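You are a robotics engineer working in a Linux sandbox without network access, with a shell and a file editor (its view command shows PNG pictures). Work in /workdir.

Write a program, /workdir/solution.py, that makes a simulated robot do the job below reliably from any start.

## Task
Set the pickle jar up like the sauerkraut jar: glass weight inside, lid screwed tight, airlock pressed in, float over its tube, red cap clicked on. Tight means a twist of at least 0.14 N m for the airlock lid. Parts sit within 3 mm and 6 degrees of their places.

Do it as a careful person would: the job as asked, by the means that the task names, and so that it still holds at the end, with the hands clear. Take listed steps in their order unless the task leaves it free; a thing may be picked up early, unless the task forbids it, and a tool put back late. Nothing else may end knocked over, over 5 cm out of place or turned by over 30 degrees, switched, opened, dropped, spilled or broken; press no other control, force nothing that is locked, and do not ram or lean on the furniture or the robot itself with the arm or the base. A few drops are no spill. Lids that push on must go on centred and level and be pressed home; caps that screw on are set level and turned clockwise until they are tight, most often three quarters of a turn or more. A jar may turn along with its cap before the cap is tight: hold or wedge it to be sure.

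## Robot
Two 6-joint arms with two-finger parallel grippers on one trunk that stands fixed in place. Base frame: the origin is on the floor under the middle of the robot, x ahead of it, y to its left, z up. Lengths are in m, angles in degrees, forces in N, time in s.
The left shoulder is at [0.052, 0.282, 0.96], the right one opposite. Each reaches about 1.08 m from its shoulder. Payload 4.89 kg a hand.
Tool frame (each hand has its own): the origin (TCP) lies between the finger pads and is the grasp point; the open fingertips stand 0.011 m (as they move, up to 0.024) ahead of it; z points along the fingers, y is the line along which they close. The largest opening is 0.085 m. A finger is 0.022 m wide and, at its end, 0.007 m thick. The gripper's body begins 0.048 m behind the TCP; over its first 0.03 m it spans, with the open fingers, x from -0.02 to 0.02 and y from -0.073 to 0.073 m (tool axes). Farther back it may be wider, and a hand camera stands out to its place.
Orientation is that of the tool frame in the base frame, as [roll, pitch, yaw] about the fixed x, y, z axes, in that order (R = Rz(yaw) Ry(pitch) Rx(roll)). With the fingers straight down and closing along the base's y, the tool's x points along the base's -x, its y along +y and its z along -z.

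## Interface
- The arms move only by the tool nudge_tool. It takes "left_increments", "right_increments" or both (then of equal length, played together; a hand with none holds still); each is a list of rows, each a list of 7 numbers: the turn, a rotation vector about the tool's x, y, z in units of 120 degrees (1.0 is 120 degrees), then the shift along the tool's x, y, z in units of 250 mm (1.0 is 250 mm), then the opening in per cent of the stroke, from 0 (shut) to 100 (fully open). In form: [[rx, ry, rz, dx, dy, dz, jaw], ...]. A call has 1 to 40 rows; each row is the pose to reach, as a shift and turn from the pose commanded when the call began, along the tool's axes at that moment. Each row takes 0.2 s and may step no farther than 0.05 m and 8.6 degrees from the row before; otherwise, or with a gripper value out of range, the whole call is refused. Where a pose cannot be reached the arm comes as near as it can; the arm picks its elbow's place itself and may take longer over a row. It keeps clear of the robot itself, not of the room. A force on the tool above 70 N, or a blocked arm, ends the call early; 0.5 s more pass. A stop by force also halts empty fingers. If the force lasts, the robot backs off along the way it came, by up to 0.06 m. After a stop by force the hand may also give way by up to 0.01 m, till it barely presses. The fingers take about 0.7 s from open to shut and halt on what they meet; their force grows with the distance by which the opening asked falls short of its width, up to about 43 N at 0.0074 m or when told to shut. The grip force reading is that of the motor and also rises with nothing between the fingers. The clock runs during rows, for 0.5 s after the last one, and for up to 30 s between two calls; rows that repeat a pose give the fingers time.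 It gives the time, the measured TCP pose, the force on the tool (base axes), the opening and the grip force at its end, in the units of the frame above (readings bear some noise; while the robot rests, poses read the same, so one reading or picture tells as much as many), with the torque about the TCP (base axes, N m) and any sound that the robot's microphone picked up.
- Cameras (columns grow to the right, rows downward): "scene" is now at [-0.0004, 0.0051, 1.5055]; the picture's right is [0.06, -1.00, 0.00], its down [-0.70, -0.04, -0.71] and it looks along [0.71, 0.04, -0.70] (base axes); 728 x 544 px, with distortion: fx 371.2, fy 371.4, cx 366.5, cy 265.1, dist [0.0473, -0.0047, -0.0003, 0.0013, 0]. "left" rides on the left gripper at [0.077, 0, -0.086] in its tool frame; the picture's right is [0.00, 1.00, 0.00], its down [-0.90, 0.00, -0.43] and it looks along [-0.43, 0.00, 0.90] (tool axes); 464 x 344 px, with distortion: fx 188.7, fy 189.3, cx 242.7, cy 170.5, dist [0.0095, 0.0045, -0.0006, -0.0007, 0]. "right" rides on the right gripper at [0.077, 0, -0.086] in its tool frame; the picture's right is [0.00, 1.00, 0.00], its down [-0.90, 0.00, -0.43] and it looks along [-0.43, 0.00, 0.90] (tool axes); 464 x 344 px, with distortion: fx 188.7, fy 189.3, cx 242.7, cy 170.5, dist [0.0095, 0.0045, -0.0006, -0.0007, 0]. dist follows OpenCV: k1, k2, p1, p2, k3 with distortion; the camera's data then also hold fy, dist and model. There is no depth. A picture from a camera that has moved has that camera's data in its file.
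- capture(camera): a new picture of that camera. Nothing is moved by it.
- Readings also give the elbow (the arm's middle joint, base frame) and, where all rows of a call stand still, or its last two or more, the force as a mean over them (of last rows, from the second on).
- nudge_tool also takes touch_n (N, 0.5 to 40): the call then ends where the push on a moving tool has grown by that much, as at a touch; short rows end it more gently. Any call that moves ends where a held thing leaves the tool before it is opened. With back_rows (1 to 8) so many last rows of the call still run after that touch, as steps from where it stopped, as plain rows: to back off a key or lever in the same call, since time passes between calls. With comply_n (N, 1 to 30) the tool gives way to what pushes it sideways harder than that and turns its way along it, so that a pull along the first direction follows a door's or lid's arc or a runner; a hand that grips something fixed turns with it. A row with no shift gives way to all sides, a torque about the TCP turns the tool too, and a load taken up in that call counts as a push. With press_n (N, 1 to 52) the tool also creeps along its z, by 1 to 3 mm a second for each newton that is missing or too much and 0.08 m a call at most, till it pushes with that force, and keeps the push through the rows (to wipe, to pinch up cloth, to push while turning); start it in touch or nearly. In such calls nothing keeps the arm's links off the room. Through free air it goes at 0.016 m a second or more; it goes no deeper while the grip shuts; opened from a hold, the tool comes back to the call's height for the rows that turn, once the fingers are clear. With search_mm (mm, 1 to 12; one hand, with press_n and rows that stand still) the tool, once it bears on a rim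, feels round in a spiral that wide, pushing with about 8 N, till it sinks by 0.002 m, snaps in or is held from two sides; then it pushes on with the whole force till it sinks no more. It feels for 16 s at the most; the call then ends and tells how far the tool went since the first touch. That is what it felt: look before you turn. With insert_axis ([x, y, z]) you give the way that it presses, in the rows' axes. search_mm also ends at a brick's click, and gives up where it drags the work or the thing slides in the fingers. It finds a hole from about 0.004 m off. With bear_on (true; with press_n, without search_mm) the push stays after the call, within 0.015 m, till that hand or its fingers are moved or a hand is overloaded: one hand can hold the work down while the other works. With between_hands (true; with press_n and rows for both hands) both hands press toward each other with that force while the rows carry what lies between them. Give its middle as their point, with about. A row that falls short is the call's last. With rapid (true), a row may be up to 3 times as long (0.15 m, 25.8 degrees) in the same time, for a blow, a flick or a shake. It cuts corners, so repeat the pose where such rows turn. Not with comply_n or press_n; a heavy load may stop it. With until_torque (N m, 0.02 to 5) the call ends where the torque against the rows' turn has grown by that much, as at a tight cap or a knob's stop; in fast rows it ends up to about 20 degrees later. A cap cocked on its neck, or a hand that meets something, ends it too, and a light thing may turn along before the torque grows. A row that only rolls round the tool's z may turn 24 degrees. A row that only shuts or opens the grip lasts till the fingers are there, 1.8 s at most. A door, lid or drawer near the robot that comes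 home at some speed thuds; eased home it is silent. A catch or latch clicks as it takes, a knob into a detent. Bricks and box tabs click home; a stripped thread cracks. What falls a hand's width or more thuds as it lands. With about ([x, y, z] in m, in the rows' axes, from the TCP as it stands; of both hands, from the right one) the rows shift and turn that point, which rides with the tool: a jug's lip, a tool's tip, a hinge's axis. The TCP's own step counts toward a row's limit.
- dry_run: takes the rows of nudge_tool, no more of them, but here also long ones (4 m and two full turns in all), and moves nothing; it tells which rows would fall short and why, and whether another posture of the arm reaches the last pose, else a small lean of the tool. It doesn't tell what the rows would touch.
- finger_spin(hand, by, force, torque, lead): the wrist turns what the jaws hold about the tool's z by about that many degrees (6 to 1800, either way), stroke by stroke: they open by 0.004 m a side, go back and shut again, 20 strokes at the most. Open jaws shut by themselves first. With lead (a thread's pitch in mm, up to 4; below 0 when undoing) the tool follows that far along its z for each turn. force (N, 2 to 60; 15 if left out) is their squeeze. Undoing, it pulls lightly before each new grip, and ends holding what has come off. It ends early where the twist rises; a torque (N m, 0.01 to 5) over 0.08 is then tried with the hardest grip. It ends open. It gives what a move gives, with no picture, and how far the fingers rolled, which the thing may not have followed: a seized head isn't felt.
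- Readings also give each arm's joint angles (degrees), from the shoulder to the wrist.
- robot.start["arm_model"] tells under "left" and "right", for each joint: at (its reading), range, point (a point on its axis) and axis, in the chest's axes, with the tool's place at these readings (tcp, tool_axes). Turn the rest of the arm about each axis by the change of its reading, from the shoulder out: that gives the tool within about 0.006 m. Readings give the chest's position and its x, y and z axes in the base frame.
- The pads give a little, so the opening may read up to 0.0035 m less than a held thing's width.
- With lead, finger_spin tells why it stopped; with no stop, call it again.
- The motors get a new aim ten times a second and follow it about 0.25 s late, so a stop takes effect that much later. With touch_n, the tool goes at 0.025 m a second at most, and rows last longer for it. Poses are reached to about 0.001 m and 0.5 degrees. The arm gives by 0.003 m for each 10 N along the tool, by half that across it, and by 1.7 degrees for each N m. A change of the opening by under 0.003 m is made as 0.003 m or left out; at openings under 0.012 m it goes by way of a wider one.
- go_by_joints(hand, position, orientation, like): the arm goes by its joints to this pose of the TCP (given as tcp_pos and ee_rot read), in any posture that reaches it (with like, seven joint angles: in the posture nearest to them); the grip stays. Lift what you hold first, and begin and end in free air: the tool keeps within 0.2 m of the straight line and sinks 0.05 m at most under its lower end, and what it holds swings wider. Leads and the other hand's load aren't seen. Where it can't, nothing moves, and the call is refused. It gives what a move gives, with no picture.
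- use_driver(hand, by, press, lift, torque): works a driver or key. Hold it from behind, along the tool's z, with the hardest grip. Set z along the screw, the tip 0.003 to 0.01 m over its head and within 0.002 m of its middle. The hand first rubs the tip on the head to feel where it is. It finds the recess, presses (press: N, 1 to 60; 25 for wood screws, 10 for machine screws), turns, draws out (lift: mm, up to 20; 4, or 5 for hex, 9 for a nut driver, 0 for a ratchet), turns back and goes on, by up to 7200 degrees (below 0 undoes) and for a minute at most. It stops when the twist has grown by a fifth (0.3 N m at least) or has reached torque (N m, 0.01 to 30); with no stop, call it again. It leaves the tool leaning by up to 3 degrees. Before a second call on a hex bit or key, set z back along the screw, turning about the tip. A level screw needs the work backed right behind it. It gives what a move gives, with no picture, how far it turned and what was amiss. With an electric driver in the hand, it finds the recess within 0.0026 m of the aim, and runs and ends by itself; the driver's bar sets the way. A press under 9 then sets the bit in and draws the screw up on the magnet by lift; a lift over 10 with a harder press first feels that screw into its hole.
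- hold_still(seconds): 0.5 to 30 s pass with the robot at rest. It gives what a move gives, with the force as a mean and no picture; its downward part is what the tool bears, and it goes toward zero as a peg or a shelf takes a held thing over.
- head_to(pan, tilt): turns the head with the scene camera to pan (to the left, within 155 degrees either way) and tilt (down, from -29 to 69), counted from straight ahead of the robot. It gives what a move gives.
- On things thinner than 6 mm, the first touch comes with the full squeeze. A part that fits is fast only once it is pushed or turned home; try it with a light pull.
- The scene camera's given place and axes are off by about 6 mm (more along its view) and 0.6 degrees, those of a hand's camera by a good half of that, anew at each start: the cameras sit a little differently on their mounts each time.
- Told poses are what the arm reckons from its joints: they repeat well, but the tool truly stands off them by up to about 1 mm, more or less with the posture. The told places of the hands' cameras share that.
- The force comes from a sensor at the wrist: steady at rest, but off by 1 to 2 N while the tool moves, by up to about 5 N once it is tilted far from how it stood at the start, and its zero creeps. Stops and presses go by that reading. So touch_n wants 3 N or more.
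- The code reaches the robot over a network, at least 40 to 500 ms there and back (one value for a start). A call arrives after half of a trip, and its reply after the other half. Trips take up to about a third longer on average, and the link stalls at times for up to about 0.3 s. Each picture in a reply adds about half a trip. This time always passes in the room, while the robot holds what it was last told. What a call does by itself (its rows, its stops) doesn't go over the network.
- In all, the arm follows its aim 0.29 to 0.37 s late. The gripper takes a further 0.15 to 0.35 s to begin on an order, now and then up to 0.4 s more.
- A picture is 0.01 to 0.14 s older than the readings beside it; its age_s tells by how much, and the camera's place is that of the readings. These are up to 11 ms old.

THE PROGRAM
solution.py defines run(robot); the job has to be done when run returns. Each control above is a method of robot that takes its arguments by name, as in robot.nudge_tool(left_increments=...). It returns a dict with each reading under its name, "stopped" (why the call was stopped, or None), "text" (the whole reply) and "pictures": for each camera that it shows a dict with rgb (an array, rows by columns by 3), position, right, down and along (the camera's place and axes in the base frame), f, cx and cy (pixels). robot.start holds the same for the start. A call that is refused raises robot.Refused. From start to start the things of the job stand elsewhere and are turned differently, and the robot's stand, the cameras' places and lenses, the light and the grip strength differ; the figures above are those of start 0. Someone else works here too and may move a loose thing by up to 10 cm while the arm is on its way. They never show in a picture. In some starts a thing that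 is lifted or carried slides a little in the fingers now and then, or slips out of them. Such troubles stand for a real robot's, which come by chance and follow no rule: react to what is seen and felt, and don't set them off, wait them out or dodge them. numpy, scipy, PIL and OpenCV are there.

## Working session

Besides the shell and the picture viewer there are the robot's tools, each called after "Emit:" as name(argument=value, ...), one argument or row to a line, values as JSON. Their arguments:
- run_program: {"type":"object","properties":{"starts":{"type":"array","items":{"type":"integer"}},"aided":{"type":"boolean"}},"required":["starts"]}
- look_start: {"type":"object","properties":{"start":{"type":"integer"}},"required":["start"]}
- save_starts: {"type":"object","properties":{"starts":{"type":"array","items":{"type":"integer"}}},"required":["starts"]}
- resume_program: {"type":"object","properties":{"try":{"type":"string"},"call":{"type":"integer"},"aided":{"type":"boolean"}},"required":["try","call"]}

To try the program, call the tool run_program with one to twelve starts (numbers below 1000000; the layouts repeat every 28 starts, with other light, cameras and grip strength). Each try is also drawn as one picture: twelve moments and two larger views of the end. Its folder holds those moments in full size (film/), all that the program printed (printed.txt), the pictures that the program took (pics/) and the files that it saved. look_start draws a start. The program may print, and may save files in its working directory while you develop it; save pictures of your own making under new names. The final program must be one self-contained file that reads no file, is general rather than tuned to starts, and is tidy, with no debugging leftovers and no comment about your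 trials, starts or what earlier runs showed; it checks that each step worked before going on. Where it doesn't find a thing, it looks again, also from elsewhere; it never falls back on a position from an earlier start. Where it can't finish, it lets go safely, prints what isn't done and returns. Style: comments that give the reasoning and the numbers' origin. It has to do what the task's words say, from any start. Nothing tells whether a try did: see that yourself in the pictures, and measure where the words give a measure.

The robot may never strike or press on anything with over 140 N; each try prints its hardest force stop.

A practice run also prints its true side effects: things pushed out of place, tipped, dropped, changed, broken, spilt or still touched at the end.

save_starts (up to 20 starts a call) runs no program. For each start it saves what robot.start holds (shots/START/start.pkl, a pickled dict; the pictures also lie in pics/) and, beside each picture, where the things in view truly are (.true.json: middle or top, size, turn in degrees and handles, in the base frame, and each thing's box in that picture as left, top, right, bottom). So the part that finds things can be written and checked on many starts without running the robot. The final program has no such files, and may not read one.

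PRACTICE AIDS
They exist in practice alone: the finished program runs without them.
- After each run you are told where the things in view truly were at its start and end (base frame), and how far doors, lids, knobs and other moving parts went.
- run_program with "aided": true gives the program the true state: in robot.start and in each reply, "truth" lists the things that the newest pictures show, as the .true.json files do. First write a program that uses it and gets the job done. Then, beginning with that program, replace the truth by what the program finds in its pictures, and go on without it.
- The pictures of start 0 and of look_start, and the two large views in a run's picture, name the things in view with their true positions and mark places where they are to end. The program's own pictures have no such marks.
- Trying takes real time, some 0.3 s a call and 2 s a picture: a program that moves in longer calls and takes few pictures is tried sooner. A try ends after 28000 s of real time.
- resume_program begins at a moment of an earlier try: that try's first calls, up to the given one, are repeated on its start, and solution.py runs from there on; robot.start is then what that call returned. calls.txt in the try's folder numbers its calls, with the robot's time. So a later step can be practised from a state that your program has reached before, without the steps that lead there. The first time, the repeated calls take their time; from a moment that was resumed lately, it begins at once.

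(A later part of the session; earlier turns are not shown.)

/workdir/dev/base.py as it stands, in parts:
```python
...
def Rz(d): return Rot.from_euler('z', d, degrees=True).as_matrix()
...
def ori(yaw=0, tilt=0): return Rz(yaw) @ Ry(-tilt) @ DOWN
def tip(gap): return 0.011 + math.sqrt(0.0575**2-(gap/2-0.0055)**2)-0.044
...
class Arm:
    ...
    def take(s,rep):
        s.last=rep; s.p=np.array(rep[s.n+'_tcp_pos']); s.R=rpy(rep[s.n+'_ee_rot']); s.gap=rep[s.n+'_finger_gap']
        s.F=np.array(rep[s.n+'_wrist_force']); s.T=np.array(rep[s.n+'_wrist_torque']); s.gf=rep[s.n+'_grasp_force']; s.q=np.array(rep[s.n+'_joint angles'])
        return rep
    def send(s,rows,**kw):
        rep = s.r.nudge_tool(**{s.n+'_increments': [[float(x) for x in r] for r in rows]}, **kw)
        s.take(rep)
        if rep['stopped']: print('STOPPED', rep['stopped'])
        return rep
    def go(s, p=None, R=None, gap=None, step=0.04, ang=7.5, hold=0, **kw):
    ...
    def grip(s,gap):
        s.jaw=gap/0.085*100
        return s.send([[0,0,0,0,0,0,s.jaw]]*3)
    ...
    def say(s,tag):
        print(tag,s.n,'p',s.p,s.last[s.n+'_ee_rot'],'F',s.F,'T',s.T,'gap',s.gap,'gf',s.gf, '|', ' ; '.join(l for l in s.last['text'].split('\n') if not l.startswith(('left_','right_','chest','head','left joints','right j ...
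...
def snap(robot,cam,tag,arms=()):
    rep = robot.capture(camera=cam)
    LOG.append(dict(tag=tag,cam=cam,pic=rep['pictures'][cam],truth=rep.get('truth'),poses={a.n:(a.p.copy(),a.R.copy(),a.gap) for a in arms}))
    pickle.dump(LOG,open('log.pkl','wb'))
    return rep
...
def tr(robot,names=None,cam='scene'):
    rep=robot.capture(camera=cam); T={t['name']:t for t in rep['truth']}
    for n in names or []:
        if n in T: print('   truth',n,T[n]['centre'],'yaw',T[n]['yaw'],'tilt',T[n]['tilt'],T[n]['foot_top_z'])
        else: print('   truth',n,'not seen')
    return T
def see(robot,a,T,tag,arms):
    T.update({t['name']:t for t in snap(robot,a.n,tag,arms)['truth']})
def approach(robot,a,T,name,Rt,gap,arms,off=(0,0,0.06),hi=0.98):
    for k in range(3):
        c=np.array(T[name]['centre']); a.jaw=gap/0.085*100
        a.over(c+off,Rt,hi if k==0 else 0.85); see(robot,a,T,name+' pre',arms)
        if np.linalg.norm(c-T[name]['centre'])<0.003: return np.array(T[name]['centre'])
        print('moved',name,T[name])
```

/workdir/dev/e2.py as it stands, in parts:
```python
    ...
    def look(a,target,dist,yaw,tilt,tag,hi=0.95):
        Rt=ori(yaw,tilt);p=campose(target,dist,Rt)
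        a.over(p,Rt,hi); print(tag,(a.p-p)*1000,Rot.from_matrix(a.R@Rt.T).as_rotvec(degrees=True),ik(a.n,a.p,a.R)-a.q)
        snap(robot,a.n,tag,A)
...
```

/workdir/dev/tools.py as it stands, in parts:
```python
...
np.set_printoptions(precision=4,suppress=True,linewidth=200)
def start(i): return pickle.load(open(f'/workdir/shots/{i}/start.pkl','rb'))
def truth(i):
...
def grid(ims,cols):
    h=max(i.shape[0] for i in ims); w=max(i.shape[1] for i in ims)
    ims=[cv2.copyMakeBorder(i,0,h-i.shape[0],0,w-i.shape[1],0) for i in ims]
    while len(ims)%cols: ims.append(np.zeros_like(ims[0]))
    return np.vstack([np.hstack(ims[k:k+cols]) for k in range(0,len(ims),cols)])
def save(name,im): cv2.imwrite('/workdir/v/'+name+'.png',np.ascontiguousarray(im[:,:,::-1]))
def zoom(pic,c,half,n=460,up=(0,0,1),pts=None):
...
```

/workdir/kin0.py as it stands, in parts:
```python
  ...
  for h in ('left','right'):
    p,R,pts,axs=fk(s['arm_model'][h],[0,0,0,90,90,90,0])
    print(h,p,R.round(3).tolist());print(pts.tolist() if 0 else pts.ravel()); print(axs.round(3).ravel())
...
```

Emit:
run_program(
  starts=[0],
  aided=true,
)

```text
start 0: the program ran to its end; ended at 76 s after 53 calls; force stops 0; side effects: pickle lid is still touched; picture: runs/006_start0/film.png
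truly, at the start (base frame, m): pickle jar middle [0.798, 0.128, 0.803], turned -58.0 degrees; glass weight middle [0.663, 0.282, 0.754], turned 21.0 degrees; airlock float middle [0.866, -0.086, 0.763], turned 7.0 degrees; airlock lid middle [0.678, 0.143, 0.757], turned 109.0 degrees; airlock middle [0.64, -0.026, 0.757], turned 10.0 degrees; airlock cap middle [0.627, -0.116, 0.746], turned -49.0 degrees; chew tower leaflet middle [0.881, 0.53, 0.873], turned 90.0 degrees; drying block middle [0.79, -0.05, 0.754], turned -90.0 degrees
truly, at the end (base frame, m): pickle jar middle [0.797, 0.126, 0.863], turned -62.0 degrees; glass weight middle [0.797, 0.126, 0.908], turned 18.0 degrees; airlock float middle [0.866, -0.086, 0.763], turned 7.0 degrees; airlock lid middle [0.798, 0.125, 0.931], turned -11.0 degrees; airlock middle [0.64, -0.026, 0.757], turned 10.0 degrees; airlock cap middle [0.627, -0.116, 0.746], turned -49.0 degrees; drying block middle [0.79, -0.05, 0.754], turned -90.0 degrees; sauerkraut jar middle [0.99, -0.03, 0.849], turned -90.0 degrees; chew tower leaflet middle [0.881, 0.53, 0.873], turned 90.0 degrees
 130.4] F [1.4 2.6 7.8] T [-0.01  0.12  0.05] gap 0.0733 gf 42.4 | t: 44.1
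turn left p [0.7991 0.1288 0.8718] [-180.0, 0.0, 40.7] F [1.5 1.5 8.2] T [0.07 0.18 0.04] gap 0.0733 gf 43.1 | t: 46.8
   truth airlock lid [0.798, 0.128, 0.871] yaw -10.0 tilt 0 [0.854, 0.888]
   truth pickle jar [0.799, 0.128, 0.803] yaw -61.0 tilt 0 [0.74, 0.866]
turn left p [0.7978 0.1267 0.8678] [-179.1, 0.0, -7.3] F [-1.3  3.3  1.8] T [0.12 0.   0.01] gap 0.0741 gf 43.2 | t: 55.0 ; left hand out of reach, approached as far as the arm can: row 1 (row 1: joint 6 at its end (1 is at the shoulder); short by 0.0 m and 10.0 degrees)
turn left p [0.7978 0.1267 0.8678] [-179.1, 0.0, -7.3] F [-1.4  3.3  1.8] T [ 0.11 -0.02  0.01] gap 0.0741 gf 42.3 | t: 56.1 ; left hand out of reach, approached as far as the arm can: row 1 (row 1: joint 6 at its end (1 is at the shoulder); short by 0.0 m and 10.0 degrees)
turn left p [0.7978 0.1267 0.8678] [-179.1, 0.0, -7.3] F [-1.3  3.2  1.8] T [ 0.11 -0.03  0.  ] gap 0.0741 gf 42.5 | t: 57.2 ; left hand out of reach, approached as far as the arm can: row 1 (row 1: joint 6 at its end (1 is at the shoulder); short by 0.0 m and 10.0 degrees)
   truth airlock lid [0.799, 0.126, 0.871] yaw -11.0 tilt 0 [0.854, 0.889]
   truth pickle jar [0.799, 0.126, 0.803] yaw -61.0 tilt 1 [0.74, 0.867]
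turn left p [0.7976 0.1263 0.8683] [-178.7, -0.1, -7.7] F [0.3 3.3 1.9] T [ 0.1  -0.13 -0.01] gap 0.0741 gf 42.5 | t: 63.8 ; left hand out of reach, approached as far as the arm can: row 1 (row 1: joint 6 at its end (1 is at the shoulder); short by 0.0 m and 9.0 degrees)
turn left p [0.7975 0.1263 0.8682] [-178.7, -0.1, -7.6] F [0.7 3.4 1.7] T [ 0.14 -0.12  0.02] gap 0.0741 gf 42.1 | t: 64.8 ; left hand out of reach, approached as far as the arm can: row 1 (row 1: joint 6 at its end (1 is at the shoulder); short by 0.0 m and 10.0 degrees)
turn left p [0.7976 0.1263 0.8682] [-178.6, -0.1, -7.6] F [0.8 3.9 1.6] T [ 0.1  -0.12  0.02] gap 0.0741 gf 42.7 | t: 65.9 ; left hand out of reach, approached as far as the arm can: row 1 (row 1: joint 6 at its end (1 is at the shoulder); short by 0.0 m and 10.0 degrees)
   truth airlock lid [0.798, 0.125, 0.871] yaw -11.0 tilt 1 [0.854, 0.889]
   truth pickle jar [0.799, 0.126, 0.803] yaw -62.0 tilt 1 [0.74, 0.867]
   truth airlock lid [0.798, 0.125, 0.931] yaw -11.0 tilt 0 [0.913, 0.948]
   truth pickle jar [0.797, 0.126, 0.863] yaw -62.0 tilt 0 [0.8, 0.926]
   truth glass weight [0.797, 0.126, 0.908] yaw 18.0 tilt 0 [0.894, 0.922]
```

```bash
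cd /workdir; d=$(ls -d runs/* | tail -1); cut -c1-210 $d/printed.txt; tail -3 $d/calls.txt
```

```text
grip left p [0.6633 0.2816 0.7776] [180.0, 0.2, 160.1] F [-0.1 -0.3  0.6] T [0.07 0.   0.02] gap 0.0175 gf 43.1 | t: 6.9
held left p [0.663  0.2824 0.9197] [-179.8, -0.1, 159.6] F [ 0.3 -0.3 -1.4] T [ 0.03  0.02 -0.03] gap 0.0175 gf 42.8 | t: 8.6
STOPPED stopped in row 12 (left hand): the force on the tool changed by as much as was asked; the commanded pose now lies on the row's line, as far along as the tool got
touch left p [0.7983 0.1286 0.8715] [179.9, 0.1, 160.1] F [ 0.  -0.4  1. ] T [-0.01 -0.05  0.  ] gap 0.0175 gf 43.1 | t: 14.4 ; stopped in row 12 (left hand): the force on the tool changed by as much as was ask
   truth glass weight [0.797, 0.128, 0.848] yaw 22.0 tilt 0 [0.834, 0.862]
   truth pickle jar [0.798, 0.128, 0.803] yaw -58.0 tilt 0 [0.74, 0.866]
grip left p [0.6783 0.1435 0.7577] [-179.8, 0.1, 159.8] F [-0.1 -0.1  0.9] T [ 0.02 -0.02  0.  ] gap 0.0733 gf 42.5 | t: 26.9
held left p [0.6782 0.1428 0.91  ] [179.9, -0.3, 160.3] F [-0.1 -0.2 -0.1] T [ 0.03 -0.02 -0.01] gap 0.0733 gf 42.4 | t: 28.6
STOPPED stopped in row 12 (left hand): the force on the tool changed by as much as was asked; the commanded pose now lies on the row's line, as far along as the tool got
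touch left p [0.7973 0.1282 0.8748] [-179.9, 0.1, -49.8] F [-0.3 -0.7  1.1] T [0.09 0.   0.01] gap 0.0733 gf 42.7 | t: 38.2 ; stopped in row 12 (left hand): the force on the tool changed by as much as was asked
   truth airlock lid [0.797, 0.128, 0.874] yaw -101.0 tilt 0 [0.857, 0.891]
   truth pickle jar [0.797, 0.128, 0.803] yaw -58.0 tilt 0 [0.74, 0.866]
turn left p [0.7972 0.1279 0.8739] [-179.9, 0.0, -139.7] F [-4.4  0.9  8.4] T [0.01 0.09 0.05] gap 0.0733 gf 42.7 | t: 41.4
turn left p [0.7984 0.1287 0.8728] [-180.0, 0.2, 130.4] F [1.4 2.6 7.8] T [-0.01  0.12  0.05] gap 0.0733 gf 42.4 | t: 44.1
turn left p [0.7991 0.1288 0.8718] [-180.0, 0.0, 40.7] F [1.5 1.5 8.2] T [0.07 0.18 0.04] gap 0.0733 gf 43.1 | t: 46.8
   truth airlock lid [0.798, 0.128, 0.871] yaw -10.0 tilt 0 [0.854, 0.888]
   truth pickle jar [0.799, 0.128, 0.803] yaw -61.0 tilt 0 [0.74, 0.866]
turn left p [0.7978 0.1267 0.8678] [-179.1, 0.0, -7.3] F [-1.3  3.3  1.8] T [0.12 0.   0.01] gap 0.0741 gf 43.2 | t: 55.0 ; left hand out of reach, approached as far as the arm can: row 1 (row 1: joint 6 at its
turn left p [0.7978 0.1267 0.8678] [-179.1, 0.0, -7.3] F [-1.4  3.3  1.8] T [ 0.11 -0.02  0.01] gap 0.0741 gf 42.3 | t: 56.1 ; left hand out of reach, approached as far as the arm can: row 1 (row 1: joint 6 at 
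turn left p [0.7978 0.1267 0.8678] [-179.1, 0.0, -7.3] F [-1.3  3.2  1.8] T [ 0.11 -0.03  0.  ] gap 0.0741 gf 42.5 | t: 57.2 ; left hand out of reach, approached as far as the arm can: row 1 (row 1: joint 6 at 
   truth airlock lid [0.799, 0.126, 0.871] yaw -11.0 tilt 0 [0.854, 0.889]
   truth pickle jar [0.799, 0.126, 0.803] yaw -61.0 tilt 1 [0.74, 0.867]
turn left p [0.7976 0.1263 0.8683] [-178.7, -0.1, -7.7] F [0.3 3.3 1.9] T [ 0.1  -0.13 -0.01] gap 0.0741 gf 42.5 | t: 63.8 ; left hand out of reach, approached as far as the arm can: row 1 (row 1: joint 6 at it
turn left p [0.7975 0.1263 0.8682] [-178.7, -0.1, -7.6] F [0.7 3.4 1.7] T [ 0.14 -0.12  0.02] gap 0.0741 gf 42.1 | t: 64.8 ; left hand out of reach, approached as far as the arm can: row 1 (row 1: joint 6 at it
turn left p [0.7976 0.1263 0.8682] [-178.6, -0.1, -7.6] F [0.8 3.9 1.6] T [ 0.1  -0.12  0.02] gap 0.0741 gf 42.7 | t: 65.9 ; left hand out of reach, approached as far as the arm can: row 1 (row 1: joint 6 at it
   truth airlock lid [0.798, 0.125, 0.871] yaw -11.0 tilt 1 [0.854, 0.889]
   truth pickle jar [0.799, 0.126, 0.803] yaw -62.0 tilt 1 [0.74, 0.867]
   truth airlock lid [0.798, 0.125, 0.931] yaw -11.0 tilt 0 [0.913, 0.948]
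   truth pickle jar [0.797, 0.126, 0.863] yaw -62.0 tilt 0 [0.8, 0.926]
   truth glass weight [0.797, 0.126, 0.908] yaw 18.0 tilt 0 [0.894, 0.922]
51 74.0 s capture
52 75.2 s nudge_tool
53 75.3 s capture
```

```bash
cd /workdir; cat > dev/e3.py <<'E'
def run(robot):
    T = {t['name']: t for t in robot.start['truth']}
    L = Arm(robot,'left'); R = Arm(robot,'right'); A=(L,R)
    c=lambda n:np.array(T[n]['centre'])
    J=c('pickle jar')
    D=ori(-20,0)
    w=approach(robot,L,T,'glass weight',D,0.04,A)
    L.go([w[0],w[1],0.753+tip(0.018)],D,step=0.02); L.grip(0); L.say('grip')
    L.go([w[0],w[1],0.92],D); 
    L.go([J[0],J[1],0.92],D); 
    L.go([J[0],J[1],0.84],D,step=0.005,touch_n=4); 
    L.grip(0.028); L.go([J[0],J[1],0.95],D); 
    lid=approach(robot,L,T,'airlock lid',D,0.085,A,hi=0.95)
    L.go([lid[0],lid[1],0.743+tip(0.074)],D,step=0.02); L.grip(0); L.say('grip')
    L.go([lid[0],lid[1],0.91],D); 
    D=ori(130,0); J=c('pickle jar')
    L.go([J[0],J[1],0.91],D);  L.go([J[0],J[1],0.895],D)
    L.go([J[0],J[1],0.85],D,step=0.002,touch_n=4); L.say('touch')
    L.send([[0,0,10*i/120,0,0,0,0] for i in range(1,28)],press_n=10,until_torque=0.3); L.say('turn')
    T.update(tr(robot,['airlock lid','pickle jar']))
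    L.grip(0.085); L.send([[0,0,-22.5*i/120,0,0,0,100] for i in range(1,13)]); L.grip(0); L.say('regrip')
    for k in range(9):
        rep=L.send([[0,0,5*i/120,0,0,0,0] for i in range(1,7)],press_n=20,until_torque=0.3); L.say('turn')
        if rep['stopped']: break
    T.update(tr(robot,['airlock lid','pickle jar']))
    L.grip(0.085);L.go(L.p+[0,0,0.06]); snap(robot,'left','lid done',A)
    L.go([0.5,0.45,1.08],ori(0,0)); T.update(tr(robot,['airlock lid','pickle jar','glass weight']))
E
cat dev/base.py dev/e3.py > solution.py; sed -i "s/if rep\['stopped'\]: print('STOPPED', rep\['stopped'\])/pass/" dev/base.py;  cat dev/base.py dev/e3.py > solution.py
```

```text
(no output)
```

Emit:
run_program(
  starts=[0],
  aided=true,
)

```text
start 0: the program ran to its end; ended at 79 s after 39 calls; force stops 0; side effects: none; picture: runs/007_start0/film.png
truly, at the start (base frame, m): pickle jar middle [0.798, 0.128, 0.803], turned -58.0 degrees; glass weight middle [0.663, 0.282, 0.754], turned 21.0 degrees; airlock float middle [0.866, -0.086, 0.763], turned 7.0 degrees; airlock lid middle [0.678, 0.143, 0.757], turned 109.0 degrees; airlock middle [0.64, -0.026, 0.757], turned 10.0 degrees; airlock cap middle [0.627, -0.116, 0.746], turned -49.0 degrees; chew tower leaflet middle [0.881, 0.53, 0.873], turned 90.0 degrees; drying block middle [0.79, -0.05, 0.754], turned -90.0 degrees
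truly, at the end (base frame, m): pickle jar middle [0.798, 0.125, 0.803], turned -146.0 degrees; glass weight middle [0.797, 0.126, 0.848], turned -67.0 degrees; airlock float middle [0.866, -0.086, 0.763], turned 7.0 degrees; airlock lid middle [0.798, 0.125, 0.869], turned 80.0 degrees; airlock middle [0.64, -0.026, 0.757], turned 10.0 degrees; airlock cap middle [0.627, -0.116, 0.746], turned -49.0 degrees
grip left p [0.6631 0.2823 0.777 ] [179.8, 0.2, 159.9] F [-0.3 -0.3  0.7] T [0.03 0.   0.03] gap 0.0175 gf 43.1 | t: 6.9
grip left p [0.6783 0.1429 0.7584] [179.8, 0.3, 160.2] F [-0.2  0.2  0.4] T [-0.02 -0.04  0.  ] gap 0.0733 gf 42.5 | t: 24.8
touch left p [0.7977 0.1272 0.8751] [179.7, 0.0, -49.7] F [-0.8 -1.3  0.7] T [ 0.16 -0.07  0.02] gap 0.0733 gf 42.5 | t: 35.6 ; stopped in row 13 (left hand): the force on the tool changed by as much as was asked; the commanded pose now lies on the row's line, as far along as the tool got
turn left p [0.7974 0.1272 0.8718] [179.7, 0.1, 40.3] F [-0.9 -0.6  8. ] T [0.05 0.06 0.04] gap 0.0733 gf 43.5 | t: 41.9
   truth airlock lid [0.797, 0.126, 0.871] yaw -11.0 tilt 0 [0.854, 0.888]
   truth pickle jar [0.797, 0.126, 0.803] yaw -58.0 tilt 0 [0.74, 0.866]
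regrip left p [0.7975 0.127  0.8679] [179.8, -0.3, -49.8] F [ 0.2 -0.3  0.2] T [0.03 0.01 0.  ] gap 0.0733 gf 42.5 | t: 50.5
turn left p [0.7976 0.1269 0.8675] [179.9, -0.3, -79.6] F [-3.6  1.1 20. ] T [0.1  0.36 0.05] gap 0.0733 gf 42.5 | t: 52.6
turn left p [0.7976 0.1269 0.8672] [179.9, -0.3, -109.8] F [-4.6  0.8 20.5] T [0.14 0.18 0.05] gap 0.0733 gf 43.1 | t: 54.7
turn left p [0.7976 0.1268 0.8667] [-180.0, -0.2, -139.7] F [-3.7  1.3 19.1] T [0.04 0.25 0.06] gap 0.0733 gf 42.4 | t: 56.8
turn left p [0.7977 0.1268 0.8664] [-180.0, -0.2, -169.5] F [-4.   1.6 20.6] T [0.04 0.29 0.03] gap 0.0733 gf 43.3 | t: 58.9
turn left p [0.7977 0.1271 0.8664] [180.0, -0.1, 160.2] F [-4.2  1.2 20.8] T [0.09 0.28 0.02] gap 0.0733 gf 43.0 | t: 60.9
turn left p [0.7978 0.1272 0.866 ] [179.9, 0.2, 130.6] F [-4.1  1.7 20.5] T [0.03 0.34 0.27] gap 0.0733 gf 43.1 | t: 63.4
turn left p [0.7987 0.1266 0.8658] [179.9, 0.7, 101.0] F [-1.6 -1.4 19.5] T [-0.07  0.23  0.46] gap 0.0733 gf 43.0 | t: 65.5
turn left p [0.7984 0.1268 0.8656] [179.7, 0.3, 70.8] F [-3.5 -0.6 20.7] T [0.08 0.23 0.46] gap 0.0733 gf 42.6 | t: 67.6
turn left p [0.7984 0.1264 0.8653] [179.5, 0.1, 41.0] F [-1.3 -1.6 20. ] T [0.09 0.33 0.45] gap 0.0733 gf 42.8 | t: 69.7
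   truth airlock lid [0.798, 0.126, 0.869] yaw 80.0 tilt 0 [0.852, 0.886]
   truth pickle jar [0.798, 0.125, 0.803] yaw -146.0 tilt 0 [0.74, 0.866]
   truth airlock lid [0.798, 0.125, 0.869] yaw 80.0 tilt 0 [0.852, 0.886]
   truth pickle jar [0.798, 0.125, 0.803] yaw -146.0 tilt 0 [0.74, 0.866]
   truth glass weight [0.797, 0.126, 0.848] yaw -67.0 tilt 0 [0.834, 0.862]
```

```bash
cd /workdir; d=$(ls -d runs/* | tail -1); head -6 $d/printed.txt | cut -c1-210 ; tail -3 $d/calls.txt
```

```text
grip left p [0.6631 0.2823 0.777 ] [179.8, 0.2, 159.9] F [-0.3 -0.3  0.7] T [0.03 0.   0.03] gap 0.0175 gf 43.1 | t: 6.9
grip left p [0.6783 0.1429 0.7584] [179.8, 0.3, 160.2] F [-0.2  0.2  0.4] T [-0.02 -0.04  0.  ] gap 0.0733 gf 42.5 | t: 24.8
touch left p [0.7977 0.1272 0.8751] [179.7, 0.0, -49.7] F [-0.8 -1.3  0.7] T [ 0.16 -0.07  0.02] gap 0.0733 gf 42.5 | t: 35.6 ; stopped in row 13 (left hand): the force on the tool changed by as much as was ask
turn left p [0.7974 0.1272 0.8718] [179.7, 0.1, 40.3] F [-0.9 -0.6  8. ] T [0.05 0.06 0.04] gap 0.0733 gf 43.5 | t: 41.9
   truth airlock lid [0.797, 0.126, 0.871] yaw -11.0 tilt 0 [0.854, 0.888]
   truth pickle jar [0.797, 0.126, 0.803] yaw -58.0 tilt 0 [0.74, 0.866]
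37 74.1 s capture
38 78.9 s nudge_tool
39 79.1 s capture
```

```bash
cd /workdir; cat > dev/e4.py <<'E'
def run(robot):
    r0=robot.hold_still(seconds=0.5); robot.start.update(r0)
    T=tr(robot)
    L = Arm(robot,'left'); R = Arm(robot,'right'); A=(L,R)
    c=lambda n:np.array(T[n]['centre'])
    J=c('pickle jar')
    # airlock: camera on top, stem towards the camera side
    a=c('airlock'); yaw=T['airlock']['yaw']; s=Rz(yaw)@[1,0,0]
    R.go([0.6,-0.1,0.98],ori(-80,0)); R.go([0.6,-0.05,0.95],ori(yaw-180,-40)); R.say('x')
    Rt=ori(yaw-180,-40)
    a=approach(robot,R,T,'airlock',Rt,0.06,A,off=(0,0,0.06),hi=0.9)
    # the fingertip's lowest corner stays 3 mm over the table
    p=np.array([a[0],a[1],0.743+tip(0.035)*math.cos(math.radians(40))+0.011*math.sin(math.radians(40))])-0.018*s
    R.go(p,Rt,step=0.02); R.grip(0); R.say('grip')
    c_in=R.R.T@(a-R.p); s_in=R.R.T@s; print('in hand',c_in,s_in)
    snap(robot,'right','air gripped',A)
    R.go(R.p+[0,0,0.2]); snap(robot,'right','air held',A)
    R.go([0.62,0.0,0.98],ori(-80,0)); Rt=ori(30,50); R.go([0.66,0.05,0.98],Rt); print(Rt@s_in)
    T.update(tr(robot,['airlock'],'right'))
    at=lambda z:np.array([J[0],J[1],z])-Rt@c_in
    R.go(at(0.945),Rt); R.go(at(0.940),Rt); see(robot,R,T,'air over',A); print(T['airlock'],T['airlock lid'])
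    R.go(at(0.90),Rt,step=0.002,touch_n=4); R.say('touch');T.update(tr(robot,['airlock','pickle jar'],'right'))
    for k in range(14):
        R.send([[0,0,0,*(R.R.T@[0,0,-0.0015])/0.25,0]]*3); R.say('push')
        if R.F[2]>45: break
    T.update(tr(robot,['airlock','pickle jar'],'right'))
E
cat dev/base.py dev/e4.py > solution.py
```

```text
(no output)
```

Emit:
resume_program(
  try="runs/007_start0",
  call=38,
  aided=true,
)

```text
start 0: the program ran to its end; ended at 133 s after 35 calls; force stops 0; side effects: none; picture: runs/008_start0/film.png
truly, at the start (base frame, m): pickle jar middle [0.798, 0.128, 0.803], turned -58.0 degrees; glass weight middle [0.663, 0.282, 0.754], turned 21.0 degrees; airlock float middle [0.866, -0.086, 0.763], turned 7.0 degrees; airlock lid middle [0.678, 0.143, 0.757], turned 109.0 degrees; airlock middle [0.64, -0.026, 0.757], turned 10.0 degrees; airlock cap middle [0.627, -0.116, 0.746], turned -49.0 degrees; chew tower leaflet middle [0.881, 0.53, 0.873], turned 90.0 degrees; drying block middle [0.79, -0.05, 0.754], turned -90.0 degrees
truly, at the end (base frame, m): pickle jar middle [0.798, 0.125, 0.803], turned -146.0 degrees; glass weight middle [0.797, 0.126, 0.848], turned -67.0 degrees; airlock float middle [0.866, -0.086, 0.763], turned 7.0 degrees; airlock lid middle [0.798, 0.125, 0.869], turned 80.0 degrees; airlock middle [0.64, -0.026, 0.757], turned 10.0 degrees; airlock cap middle [0.627, -0.116, 0.746], turned -49.0 degrees; drying block middle [0.79, -0.05, 0.754], turned -90.0 degrees; sauerkraut jar middle [0.99, -0.03, 0.849], turned -90.0 degrees
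0.0 tilt 90 [0.74, 0.775]
{'name': 'airlock', 'centre': [0.64, -0.026, 0.757], 'size': [0.035, 0.035, 0.086], 'yaw': 10.0, 'tilt': 90, 'foot_top_z': [0.74, 0.775]} {'name': 'airlock lid', 'centre': [0.798, 0.125, 0.869], 'size': [0.074, 0.074, 0.034], 'yaw': 80.0, 'tilt': 0, 'foot_top_z': [0.852, 0.886]}
touch right p [0.6311 0.0636 0.9593] [-179.8, 49.8, -149.5] F [ 0.8 -0.4 -1.2] T [-0.01 -0.03  0.05] gap 0.0 gf 32.4 | t: 111.2
   truth airlock [0.64, -0.026, 0.757] yaw 10.0 tilt 90 [0.74, 0.775]
   truth pickle jar [0.798, 0.125, 0.803] yaw -146.0 tilt 0 [0.74, 0.866]
push right p [0.6311 0.0633 0.9583] [-179.8, 49.8, -149.5] F [ 1.  -0.3 -1.2] T [-0.01 -0.01  0.05] gap 0.0 gf 32.7 | t: 112.9
push right p [0.6312 0.0634 0.9563] [-179.8, 49.8, -149.5] F [ 0.6 -0.4 -1.5] T [ 0.03 -0.05  0.04] gap 0.0 gf 32.5 | t: 114.4
push right p [0.6312 0.0636 0.9552] [-179.8, 49.8, -149.5] F [ 0.8 -0.4 -1.1] T [ 0.01 -0.02  0.07] gap 0.0 gf 32.9 | t: 115.9
push right p [0.6313 0.0634 0.9532] [-179.8, 49.8, -149.5] F [ 0.3 -0.2 -1.1] T [-0.02 -0.03  0.03] gap 0.0 gf 32.5 | t: 117.4
push right p [0.6313 0.0635 0.9523] [-179.8, 49.8, -149.5] F [ 0.3 -0.9 -1.2] T [ 0.05 -0.05  0.09] gap 0.0 gf 32.3 | t: 118.8
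push right p [0.6311 0.0635 0.9506] [-179.8, 49.8, -149.5] F [ 0.6 -0.6 -1.5] T [ 0.04 -0.05  0.08] gap 0.0 gf 33.0 | t: 120.3
push right p [0.631  0.0634 0.9496] [-179.8, 49.8, -149.5] F [ 0.3 -0.7 -1.4] T [ 0.05 -0.07  0.08] gap 0.0 gf 33.1 | t: 121.8
push right p [0.6317 0.0634 0.948 ] [-179.8, 49.8, -149.5] F [ 0.2 -0.3 -1.3] T [ 0.02 -0.07  0.04] gap 0.0 gf 32.9 | t: 123.3
push right p [0.6317 0.0634 0.9458] [-179.8, 49.8, -149.5] F [ 0.3 -0.6 -1.2] T [ 0.02 -0.03  0.08] gap 0.0 gf 32.5 | t: 124.7
push right p [0.6317 0.0636 0.9447] [-179.8, 49.8, -149.5] F [ 0.5 -0.5 -1.4] T [ 0.02 -0.04  0.06] gap 0.0 gf 32.8 | t: 126.2
push right p [0.6319 0.0636 0.9432] [-179.8, 49.8, -149.5] F [ 0.4 -0.3 -1.6] T [ 0.   -0.07  0.05] gap 0.0 gf 32.4 | t: 127.7
push right p [0.6317 0.0632 0.9423] [-179.8, 49.8, -149.5] F [ 0.3 -0.3 -1.7] T [ 0.01 -0.08  0.04] gap 0.0 gf 32.5 | t: 129.2
push right p [0.6317 0.0634 0.9401] [-179.8, 49.8, -149.5] F [ 0.4 -0.5 -1.6] T [ 0.02 -0.06  0.07] gap 0.0 gf 32.5 | t: 130.7
push right p [0.6318 0.0634 0.9391] [-179.8, 49.8, -149.5] F [ 0.1 -0.4 -1.7] T [ 0.02 -0.1   0.03] gap 0.0 gf 33.3 | t: 132.2
   truth airlock [0.64, -0.026, 0.757] yaw 10.0 tilt 90 [0.74, 0.775]
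   truth pickle jar [0.798, 0.125, 0.803] yaw -146.0 tilt 0 [0.74, 0.866]
```

```bash
cd /workdir; d=$(ls -d runs/* | tail -1); head -5 $d/printed.txt | cut -c1-420
```

```text
x right p [ 0.5999 -0.0605  0.9547] [174.6, -34.1, 28.2] F [ 0.9 -0.5 -0.7] T [-0.01  0.07  0.06] gap 0.085 gf 0.1 | t: 86.7 ; right hand out of reach, approached as far as the arm can: row 12 (row 12: joint 6 at its end (1 is at the shoulder); short by 0.007 m and 9.0 degrees)
grip right p [ 0.6057 -0.0603  0.9384] [174.6, -35.2, 28.2] F [ 0.3 -0.1 -0.9] T [-0.02 -0.02  0.02] gap 0.0 gf 32.4 | t: 93.4
in hand [-0.0666 -0.0304  0.1729] [0.7763 0.2594 0.5746]
[-0.1807  0.1952 -0.964 ]
   truth airlock [0.64, -0.026, 0.757] yaw 10.0 tilt 90 [0.74, 0.775]
```

```bash
cd /workdir; python3 -c "
import sys;sys.path.insert(0,'dev')
from tools import *
def prism(cx,cy,xt):
    P=[]
    def seg(a,b): P.extend(np.linspace(a,b,30))
    for y in (cy-.21,cy+.21):
        seg([cx-.0965,y,.74],[cx+.0965,y,.74]);seg([cx+.0965,y,.74],[cx+xt,y,1.005])
    seg([cx-.0965,cy-.21,.74],[cx-.0965,cy+.21,.74]);seg([cx+xt,cy-.21,1.005],[cx+xt,cy+.21,1.005])
    return np.array(P)
M=pickle.load(open('runs/003_start0/e1.pkl','rb'));L=pickle.load(open('runs/004_start0/log.pkl','rb'))
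P=prism(.881,.53,-0.06)
ims=[zoom(start(0)['pictures']['scene'],[.881,.53,.87],.3,480,pts=P),zoom(start(13)['pictures']['scene'],[.881,.43,.87],.3,480,pts=prism(.881,.43,-.06)),zoom(L[15]['pic'],[.881,.53,.87],.3,480,pts=P),
zoom(L[3]['pic'],[.881,.45,.87],.2,480,pts=P),zoom(start(0)['pictures']['left'],[.881,.45,.87],.2,480,pts=P),zoom(start(9)['pictures']['scene'],[.93,.3,.87],.3,480)]
save('a',grid(ims,3))
"
```

```text
(no output)
```

View /workdir/v/a.png

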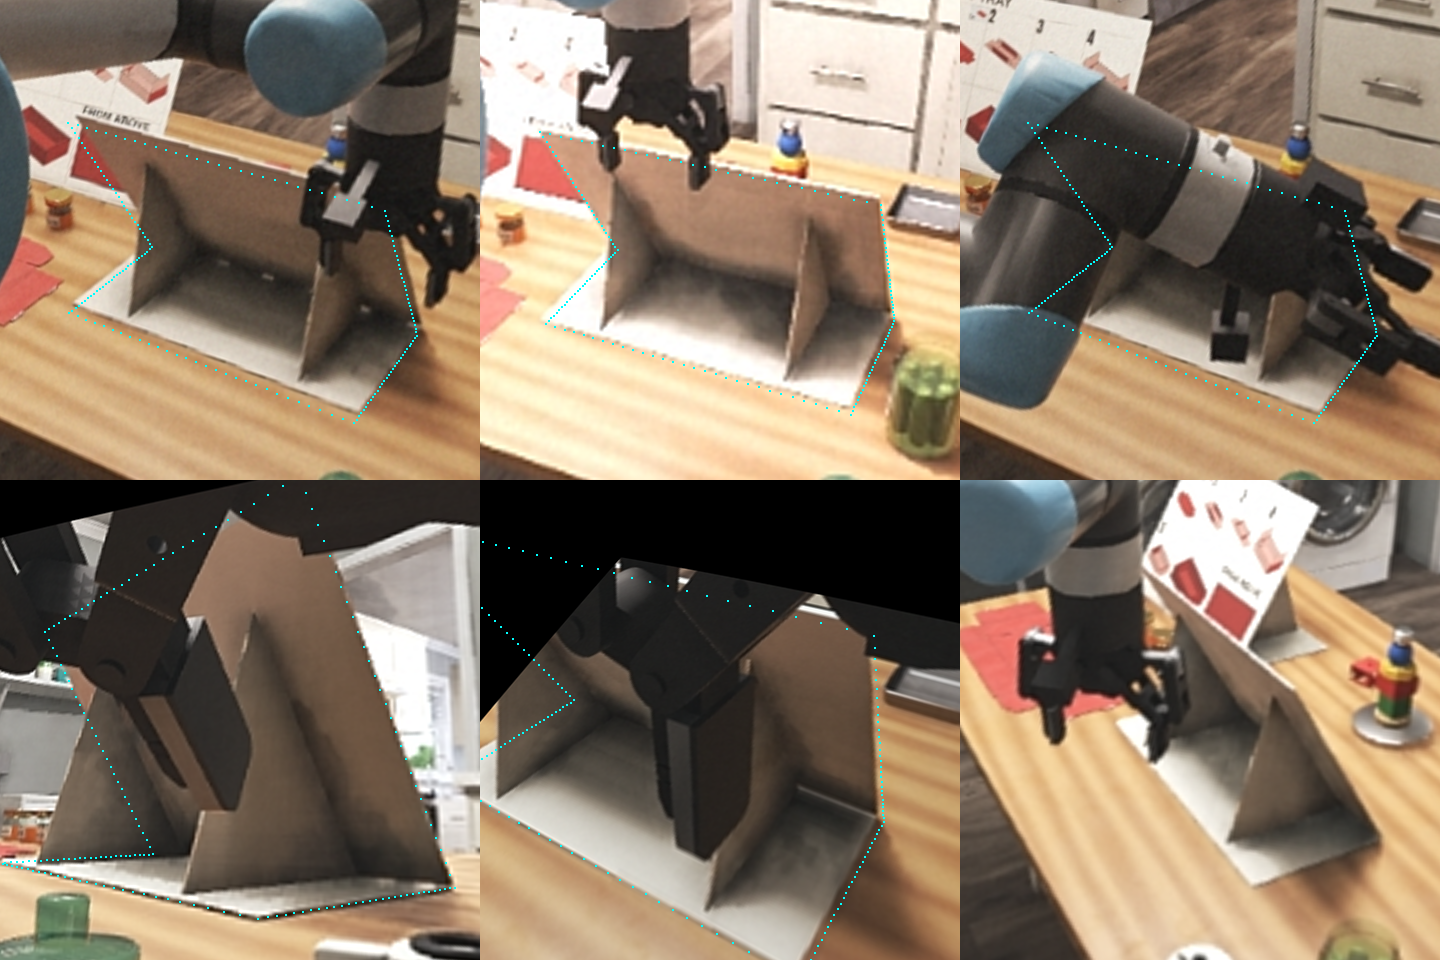

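```bash
cd /workdir; mkdir -p src; cat > src/10_geometry.py <<'E'
"""Sets the pickle jar up like the sauerkraut jar: weight, lid, airlock, float, cap.

Every part is a solid of revolution of known size. The hand cameras find the parts by
colour and place them by fitting their outlines; a small planner picks hand, grip and way
from a model of the arms and of all that stands on the table. Lengths are in m, angles in
degrees, forces in N; places are in the robot's base frame unless a comment says otherwise.
"""
import heapq
import math

import cv2
import numpy as np
from scipy.spatial.transform import Rotation

UP = np.array([0.0, 0.0, 1.0])
TABLE = 0.74  # height of the table top


class Trouble(Exception):
    """A step did not work; it may be tried again after a new look."""


# ---------------------------------------------------------------- geometry

def norm(v):
    return np.linalg.norm(v, axis=-1)


def unit(v):
    return v / np.maximum(norm(v), 1e-12)[..., None]


def dot(a, b):
    return np.sum(a * b, axis=-1)


def turned(R, v):
    """R v, for stacks of rotations and vectors."""
    return np.sum(R * np.asarray(v)[..., None, :], axis=-1)


def spin(vector):
    """The rotation about a vector by its length in degrees."""
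    return Rotation.from_rotvec(vector, degrees=True).as_matrix()


def angle_between(a, b):
    return math.degrees(math.acos(np.clip(dot(a, b), -1, 1)))


def attitude(yaw, tilt):
    """Tool axes whose fingers close level and lean from straight down towards the heading yaw.

    With a positive tilt the hand's camera hangs below the gripper, with a negative one above.
    """
    yaw, tilt = np.broadcast_arrays(np.radians(yaw), np.radians(tilt))
    y = np.stack([-np.sin(yaw), np.cos(yaw), 0 * yaw], -1)
    z = np.stack([np.sin(tilt) * np.cos(yaw), np.sin(tilt) * np.sin(yaw), -np.cos(tilt)], -1)
    return np.stack([np.cross(y, z), y, z], -1)


def frame(axis, x=(1.0, 0.0, 0.0)):
    """Axes whose z is the given axis and whose x lies as near to the given x as it can."""
    y = unit(np.cross(axis, x))
    return np.stack([np.cross(y, axis), y, axis], -1)


# ---------------------------------------------------------------- the things

# Outer shapes as stacked cylinders (radius, from, to) along each thing's axis, measured in
# close pictures of the parts. The lid's wings count as a cylinder as wide as they reach.
SHAPES = {
    "jar": [(0.041, 0.0, 0.110), (0.034, 0.110, 0.126)],
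    "weight": [(0.027, 0.0, 0.010), (0.009, 0.010, 0.028)],
    "lid": [(0.037, 0.0, 0.018), (0.029, 0.018, 0.033)],
    "airlock": [(0.0175, 0.017, 0.086), (0.005, 0.0, 0.017)],
    "float": [(0.0115, 0.0, 0.047)],
    "cap": [(0.0205, 0.0, 0.012)],
    "sauerkraut": [(0.041, 0.0, 0.146), (0.0205, 0.146, 0.217)],
}
BLOCK = np.array([0.070, 0.070, 0.028])  # the drying block
# The leaflet's stand: half depth and half width of its base plate, and the top edge (x, z) of
# the board that leans over the plate from its +x side.
STAND_DEPTH, STAND_WIDTH, STAND_TOP = 0.0965, 0.21, (-0.06, 0.265)

# Height of each part's lower end over the table once it is in its place, as on the
# sauerkraut jar; the weight lies on the pickles.
SEATS = {"weight": 0.094, "lid": 0.112, "airlock": 0.129, "float": 0.149, "cap": 0.205}


class Thing:
    """A thing with the middle of its lower end at origin; the z of its axes is its own up."""

    def __init__(self, kind, origin, axes=np.eye(3)):
        self.kind, self.origin, self.axes = kind, np.array(origin, float), np.array(axes, float)

    @property
    def axis(self):
        return self.axes[:, 2]

    @property
    def lying(self):
        return abs(self.axis[2]) < 0.5

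    @property
    def middle(self):
        length = max(top for _, _, top in SHAPES[self.kind]) if self.kind in SHAPES else 0.0
        return self.origin + self.axis * length / 2

    def carried(self, p, R):
        """The thing in the base frame, if it is given in the frame of a tool at p, R."""
        return Thing(self.kind, p + R @ self.origin, R @ self.axes)

    def seen_from(self, p, R):
        """The thing in the frame of a tool at p, R."""
        return Thing(self.kind, R.T @ (self.origin - p), R.T @ self.axes)

    def distance(self, points):
        """How far points are outside the thing; never more than they truly are."""
        x, y, z = np.moveaxis((points - self.origin) @ self.axes, -1, 0)
        if self.kind == "block":
            return outside(abs(x) - BLOCK[0] / 2, abs(y) - BLOCK[1] / 2, z - BLOCK[2])
        if self.kind == "stand":
            top_x, top_z = STAND_TOP
            slopes = []
            for side in (-1, 1):
                run = STAND_DEPTH - side * top_x
                slopes.append(((side * x - STAND_DEPTH) * top_z + z * run) / math.hypot(top_z, run))
            return outside(np.maximum(np.maximum(*slopes), z - top_z), abs(y) - STAND_WIDTH)
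        r = np.hypot(x, y)
        return np.min([outside(r - radius, np.maximum(low - z, z - high))
                       for radius, low, high in SHAPES[self.kind]], axis=0)

    def spheres(self):
        """Points on the thing's rims, as spheres (x, y, z, radius) without size."""
        t = np.radians(np.arange(0, 360, 30))
        rims = [np.stack([radius * np.cos(t), radius * np.sin(t), z + 0 * t], -1)
                for radius, low, high in SHAPES[self.kind] for z in (low, high)]
        points = self.origin + np.concatenate(rims) @ self.axes.T
        return np.concatenate([points, np.zeros((len(points), 1))], -1)


def outside(*excesses):
    """Signed distance to a box-like body, from how far a point exceeds each pair of its faces."""
    return (np.sqrt(sum(np.maximum(e, 0) ** 2 for e in excesses))
            + np.minimum(np.max(excesses, axis=0), 0))


E
cat > src/20_arm.py <<'E'
# ---------------------------------------------------------------- the arms' model

# From robot.start["arm_model"], for the right arm; the left one is its mirror image.
ARM_BASE = np.array([0.06, -0.42, 0.96])
UPPER_ARM, FOREARM, WRIST_LINK, TOOL_LENGTH = 0.425, 0.392, 0.100, 0.242
SHOULDER_OFFSET, FOREARM_OFFSET, WRIST_OFFSET = 0.138, 0.007, 0.134  # beside the arm's plane
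# Joint ranges to plan in: a few degrees inside the true ones, and clear of the stretched elbow
# and the stretched wrist, where small moves of the tool take large moves of the joints.
JOINT_LOW = np.array([-90.0, -60.0, 12.0, -20.0, 20.0, -171.0])
JOINT_HIGH = np.array([90.0, 108.0, 150.0, 230.0, 160.0, 171.0])
MIRROR = {"right": np.ones(3), "left": np.array([1.0, -1.0, 1.0])}
FULLY_OPEN = 0.085
PAD = 0.011  # half the width of a finger pad


def joints_for(side, p, R):
    """Joint angles (elbow up, as at the start) for tool poses; NaN where there are none."""
    m = MIRROR[side]
    x, z = R[..., 0] * m, R[..., 2] * m
    wrist = p * m - TOOL_LENGTH * z - ARM_BASE
    with np.errstate(invalid="ignore"):
        pan = np.arctan2(wrist[..., 1], wrist[..., 0]) - np.arcsin(WRIST_OFFSET / norm(wrist[..., :2]))
        ahead = np.stack([np.cos(pan), np.sin(pan), 0 * pan], -1)
        pitch = np.arctan2(-dot(z, ahead), -z[..., 2])
        link = np.cos(pitch)[..., None] * ahead - np.sin(pitch)[..., None] * UP
        reach = wrist - WRIST_LINK * link
        out, rise = dot(reach, ahead), reach[..., 2]
        elbow = np.arccos((out**2 + rise**2 - UPPER_ARM**2 - FOREARM**2) / (2 * UPPER_ARM * FOREARM))
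        lift = np.arctan2(out, rise) - np.arctan2(FOREARM * np.sin(elbow), UPPER_ARM + FOREARM * np.cos(elbow))
        swing = np.arccos(dot(z, np.cross(UP, ahead)))
        roll = np.arctan2(dot(np.cross(x, link), z), -dot(link, x))
    return np.degrees(np.stack(np.broadcast_arrays(pan, lift, elbow, lift + elbow - pitch, swing, roll), -1))


def in_range(q):
    return np.all((q >= JOINT_LOW) & (q <= JOINT_HIGH), axis=-1)


def arm_pose(side, q):
    """Tool place, tool axes and the corners of the arm's links for joint angles."""
    pan, lift, elbow, bend, swing, roll = np.moveaxis(np.radians(q)[..., None], -2, 0)
    ahead = np.concatenate([np.cos(pan), np.sin(pan), 0 * pan], -1)
    beside = np.cross(UP, ahead)
    pitch = lift + elbow - bend
    link = np.cos(pitch) * ahead - np.sin(pitch) * UP
    z = np.cos(swing) * beside - np.sin(swing) * np.cross(link, -beside) * -1
    x = -np.cos(roll) * link - np.sin(roll) * np.cross(z, link)
    upper = UPPER_ARM * (np.sin(lift) * ahead + np.cos(lift) * UP)
    lower = upper + FOREARM * (np.sin(lift + elbow) * ahead + np.cos(lift + elbow) * UP)
    wrist = lower + WRIST_OFFSET * beside
    corners = [SHOULDER_OFFSET * beside, upper + SHOULDER_OFFSET * beside, upper + FOREARM_OFFSET * beside,
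               lower + FOREARM_OFFSET * beside, wrist, wrist + WRIST_LINK * link]
    m = MIRROR[side]
    corners = (np.stack(corners, -2) + ARM_BASE) * m
    x, z = x * m, z * m
    return corners[..., -1, :] + TOOL_LENGTH * z, np.stack([x, np.cross(z, x), z], -1), corners


def arm_spheres(side, q):
    """Spheres (x, y, z, radius) round the links; the joint housings reach past the corners."""
    corners = arm_pose(side, q)[2]
    spheres = []
    for link, radius, shares in ((0, 0.062, np.linspace(0.2, 1, 7)), (1, 0.066, (-0.1, 0.5, 1.0)),
                                 (2, 0.046, np.linspace(0.1, 0.9, 8)), (3, 0.046, (-0.12, 0.15, 0.5)),
                                 (4, 0.046, (-0.2, 0.15, 0.5))):
        a, b = corners[..., link, None, :], corners[..., link + 1, None, :]
        centres = a + np.array(shares)[:, None] * (b - a)
        spheres.append(np.concatenate([centres, np.full(centres.shape[:-1] + (1,), radius)], -1))
    return np.concatenate(spheres, -2)


def fingertip(gap):
    """How far the fingertips stand ahead of the TCP: they swing on links 57.5 mm long."""
    return math.sqrt(0.0575**2 - (gap / 2 - 0.0055) ** 2) - 0.033


def pad_spheres(gap):
    """Points on the two finger pads in the tool frame, as spheres without size."""
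    return np.array([(x, side * (gap / 2 + y), fingertip(gap) - z, 0.0) for side in (-1, 1)
                     for x in np.linspace(-PAD, PAD, 5) for y in (0.0, 0.008) for z in (0.0, 0.012, 0.028)])


def hand_spheres(gap):
    """Spheres round the rest of the hand in the tool frame: knuckles, body, plug and camera."""
    half, tip = gap / 2, fingertip(gap)
    knuckle = [(0.007, half + 0.012, tip - 0.040, 0.008), (0.007, half + 0.024, tip - 0.051, 0.009),
               (0.006, half / 2 + 0.041, tip - 0.072, 0.010), (0.006, 0.060, -0.080, 0.012),
               (0.013, half / 2 + 0.011, tip / 2 - 0.062, 0.007)]
    spheres = [(i * x, j * y, z, r) for x, y, z, r in knuckle for i in (-1, 1) for j in (-1, 1)]
    spheres += [(0, 0, z, 0.044) for z in (-0.100, -0.130, -0.160, -0.190, -0.225, -0.260)]
    return np.array(spheres + [(0.083, 0, -0.098, 0.022), (0.056, 0, -0.113, 0.014), (-0.044, 0, -0.102, 0.022)])


def placed(spheres, p, R):
    """Spheres of the tool frame in the base frame, for each tool pose."""
    centres = p[..., None, :] + spheres[:, :3] @ np.swapaxes(R, -1, -2)
    return np.concatenate([centres, np.broadcast_to(spheres[:, 3:], centres.shape[:-1] + (1,))], -1)


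def room_for(spheres, things, floor=TABLE):
    """The least distance from each set of spheres to the things and to the table top."""
    centres, radii = spheres[..., :3], spheres[..., 3]
    gaps = [centres[..., 2] - floor] + [thing.distance(centres) for thing in things]
    return np.min(np.min(gaps, axis=0) - radii, axis=-1)


E
python3 - <<'E'
import re
s=open('/workdir/src/20_arm.py').read()
s=s.replace("z = np.cos(swing) * beside - np.sin(swing) * np.cross(link, -beside) * -1","z = np.cos(swing) * beside + np.sin(swing) * np.cross(beside, link)")
open('/workdir/src/20_arm.py','w').write(s)
exec(open('/workdir/src/10_geometry.py').read()+s)
import pickle
for i in (0,3):
  st=pickle.load(open(f'/workdir/shots/{i}/start.pkl','rb'))
  for h in ('left','right'):
    p=np.array(st[h+'_tcp_pos']);R=Rotation.from_euler('xyz',st[h+'_ee_rot'],degrees=True).as_matrix()
    q=joints_for(h,p,R);print(q.round(1),st[h+'_joint angles']);pp,RR,c=arm_pose(h,q);print(abs(pp-p).max(),abs(RR-R).max(),c[2],st[h+'_elbow'])
R=attitude(np.array([30,100,-150]),np.array([40,-30,20]));p=np.array([[.7,0,.8]]*3)
for h in ('left','right'):
    q=joints_for(h,p,R);pp,RR,c=arm_pose(h,q);print(q.round(0),abs(pp-p).max(),abs(RR-R).max(),arm_spheres(h,q).shape)
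print(attitude(0,0),[fingertip(g) for g in (0.085,0.035,0)])
E
```

```text
[  3.3  15.1  88.2 103.2  89.9   3.3] [3.2, 15.0, 0.0, 88.2, 103.2, 89.9, 3.2]
2.220446049250313e-16 3.0864835280713224e-16 [0.16988391 0.4067438  1.37039469] [0.1702, 0.4069, 1.37]
[  6.1  -3.1 101.9  98.7  90.    6.1] [6.1, -3.1, 0.0, 101.9, 98.7, 90.0, 6.1]
2.220446049250313e-16 2.220446049250313e-16 [ 0.03615992 -0.41548855  1.38436458] [0.0359, -0.4159, 1.3842]
[ -6.6   9.5  93.7 103.2  90.   -6.6] [-6.6, 9.5, 0.0, 93.6, 103.2, 90.0, -6.6]
1.1102230246251565e-16 3.729273881222494e-17 [0.13065422 0.42108645 1.37914294] [0.1311, 0.421, 1.3788]
[17.5 14.8 83.  97.8 90.  17.6] [17.6, 14.8, 0.0, 83.0, 97.9, 90.0, 17.6]
1.1102230246251565e-16 2.6040318342983614e-16 [ 0.16145733 -0.38058593  1.37088556] [0.161, -0.3811, 1.371]
[[  34.   51.   85.  156.  125.   57.]
 [  15.   45.   90.  148.   63.  118.]
 [  18.   53.   61.  101.   75. -133.]] 3.3306690738754696e-16 3.608224830031759e-16 (3, 24, 4)
[[ 21.  47. 101. 187.  85.  -7.]
 [ 32.  57.  58. 102. 118. -65.]
 [ 24.  60.  47.  87.  92. 174.]] 2.220446049250313e-16 4.440892098500626e-16 (3, 24, 4)
[[-1. -0.  0.]
 [ 0.  1.  0.]
 [-0.  0. -1.]] [0.011014202253363622, 0.02323388658095757, 0.02423635208501674]
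```

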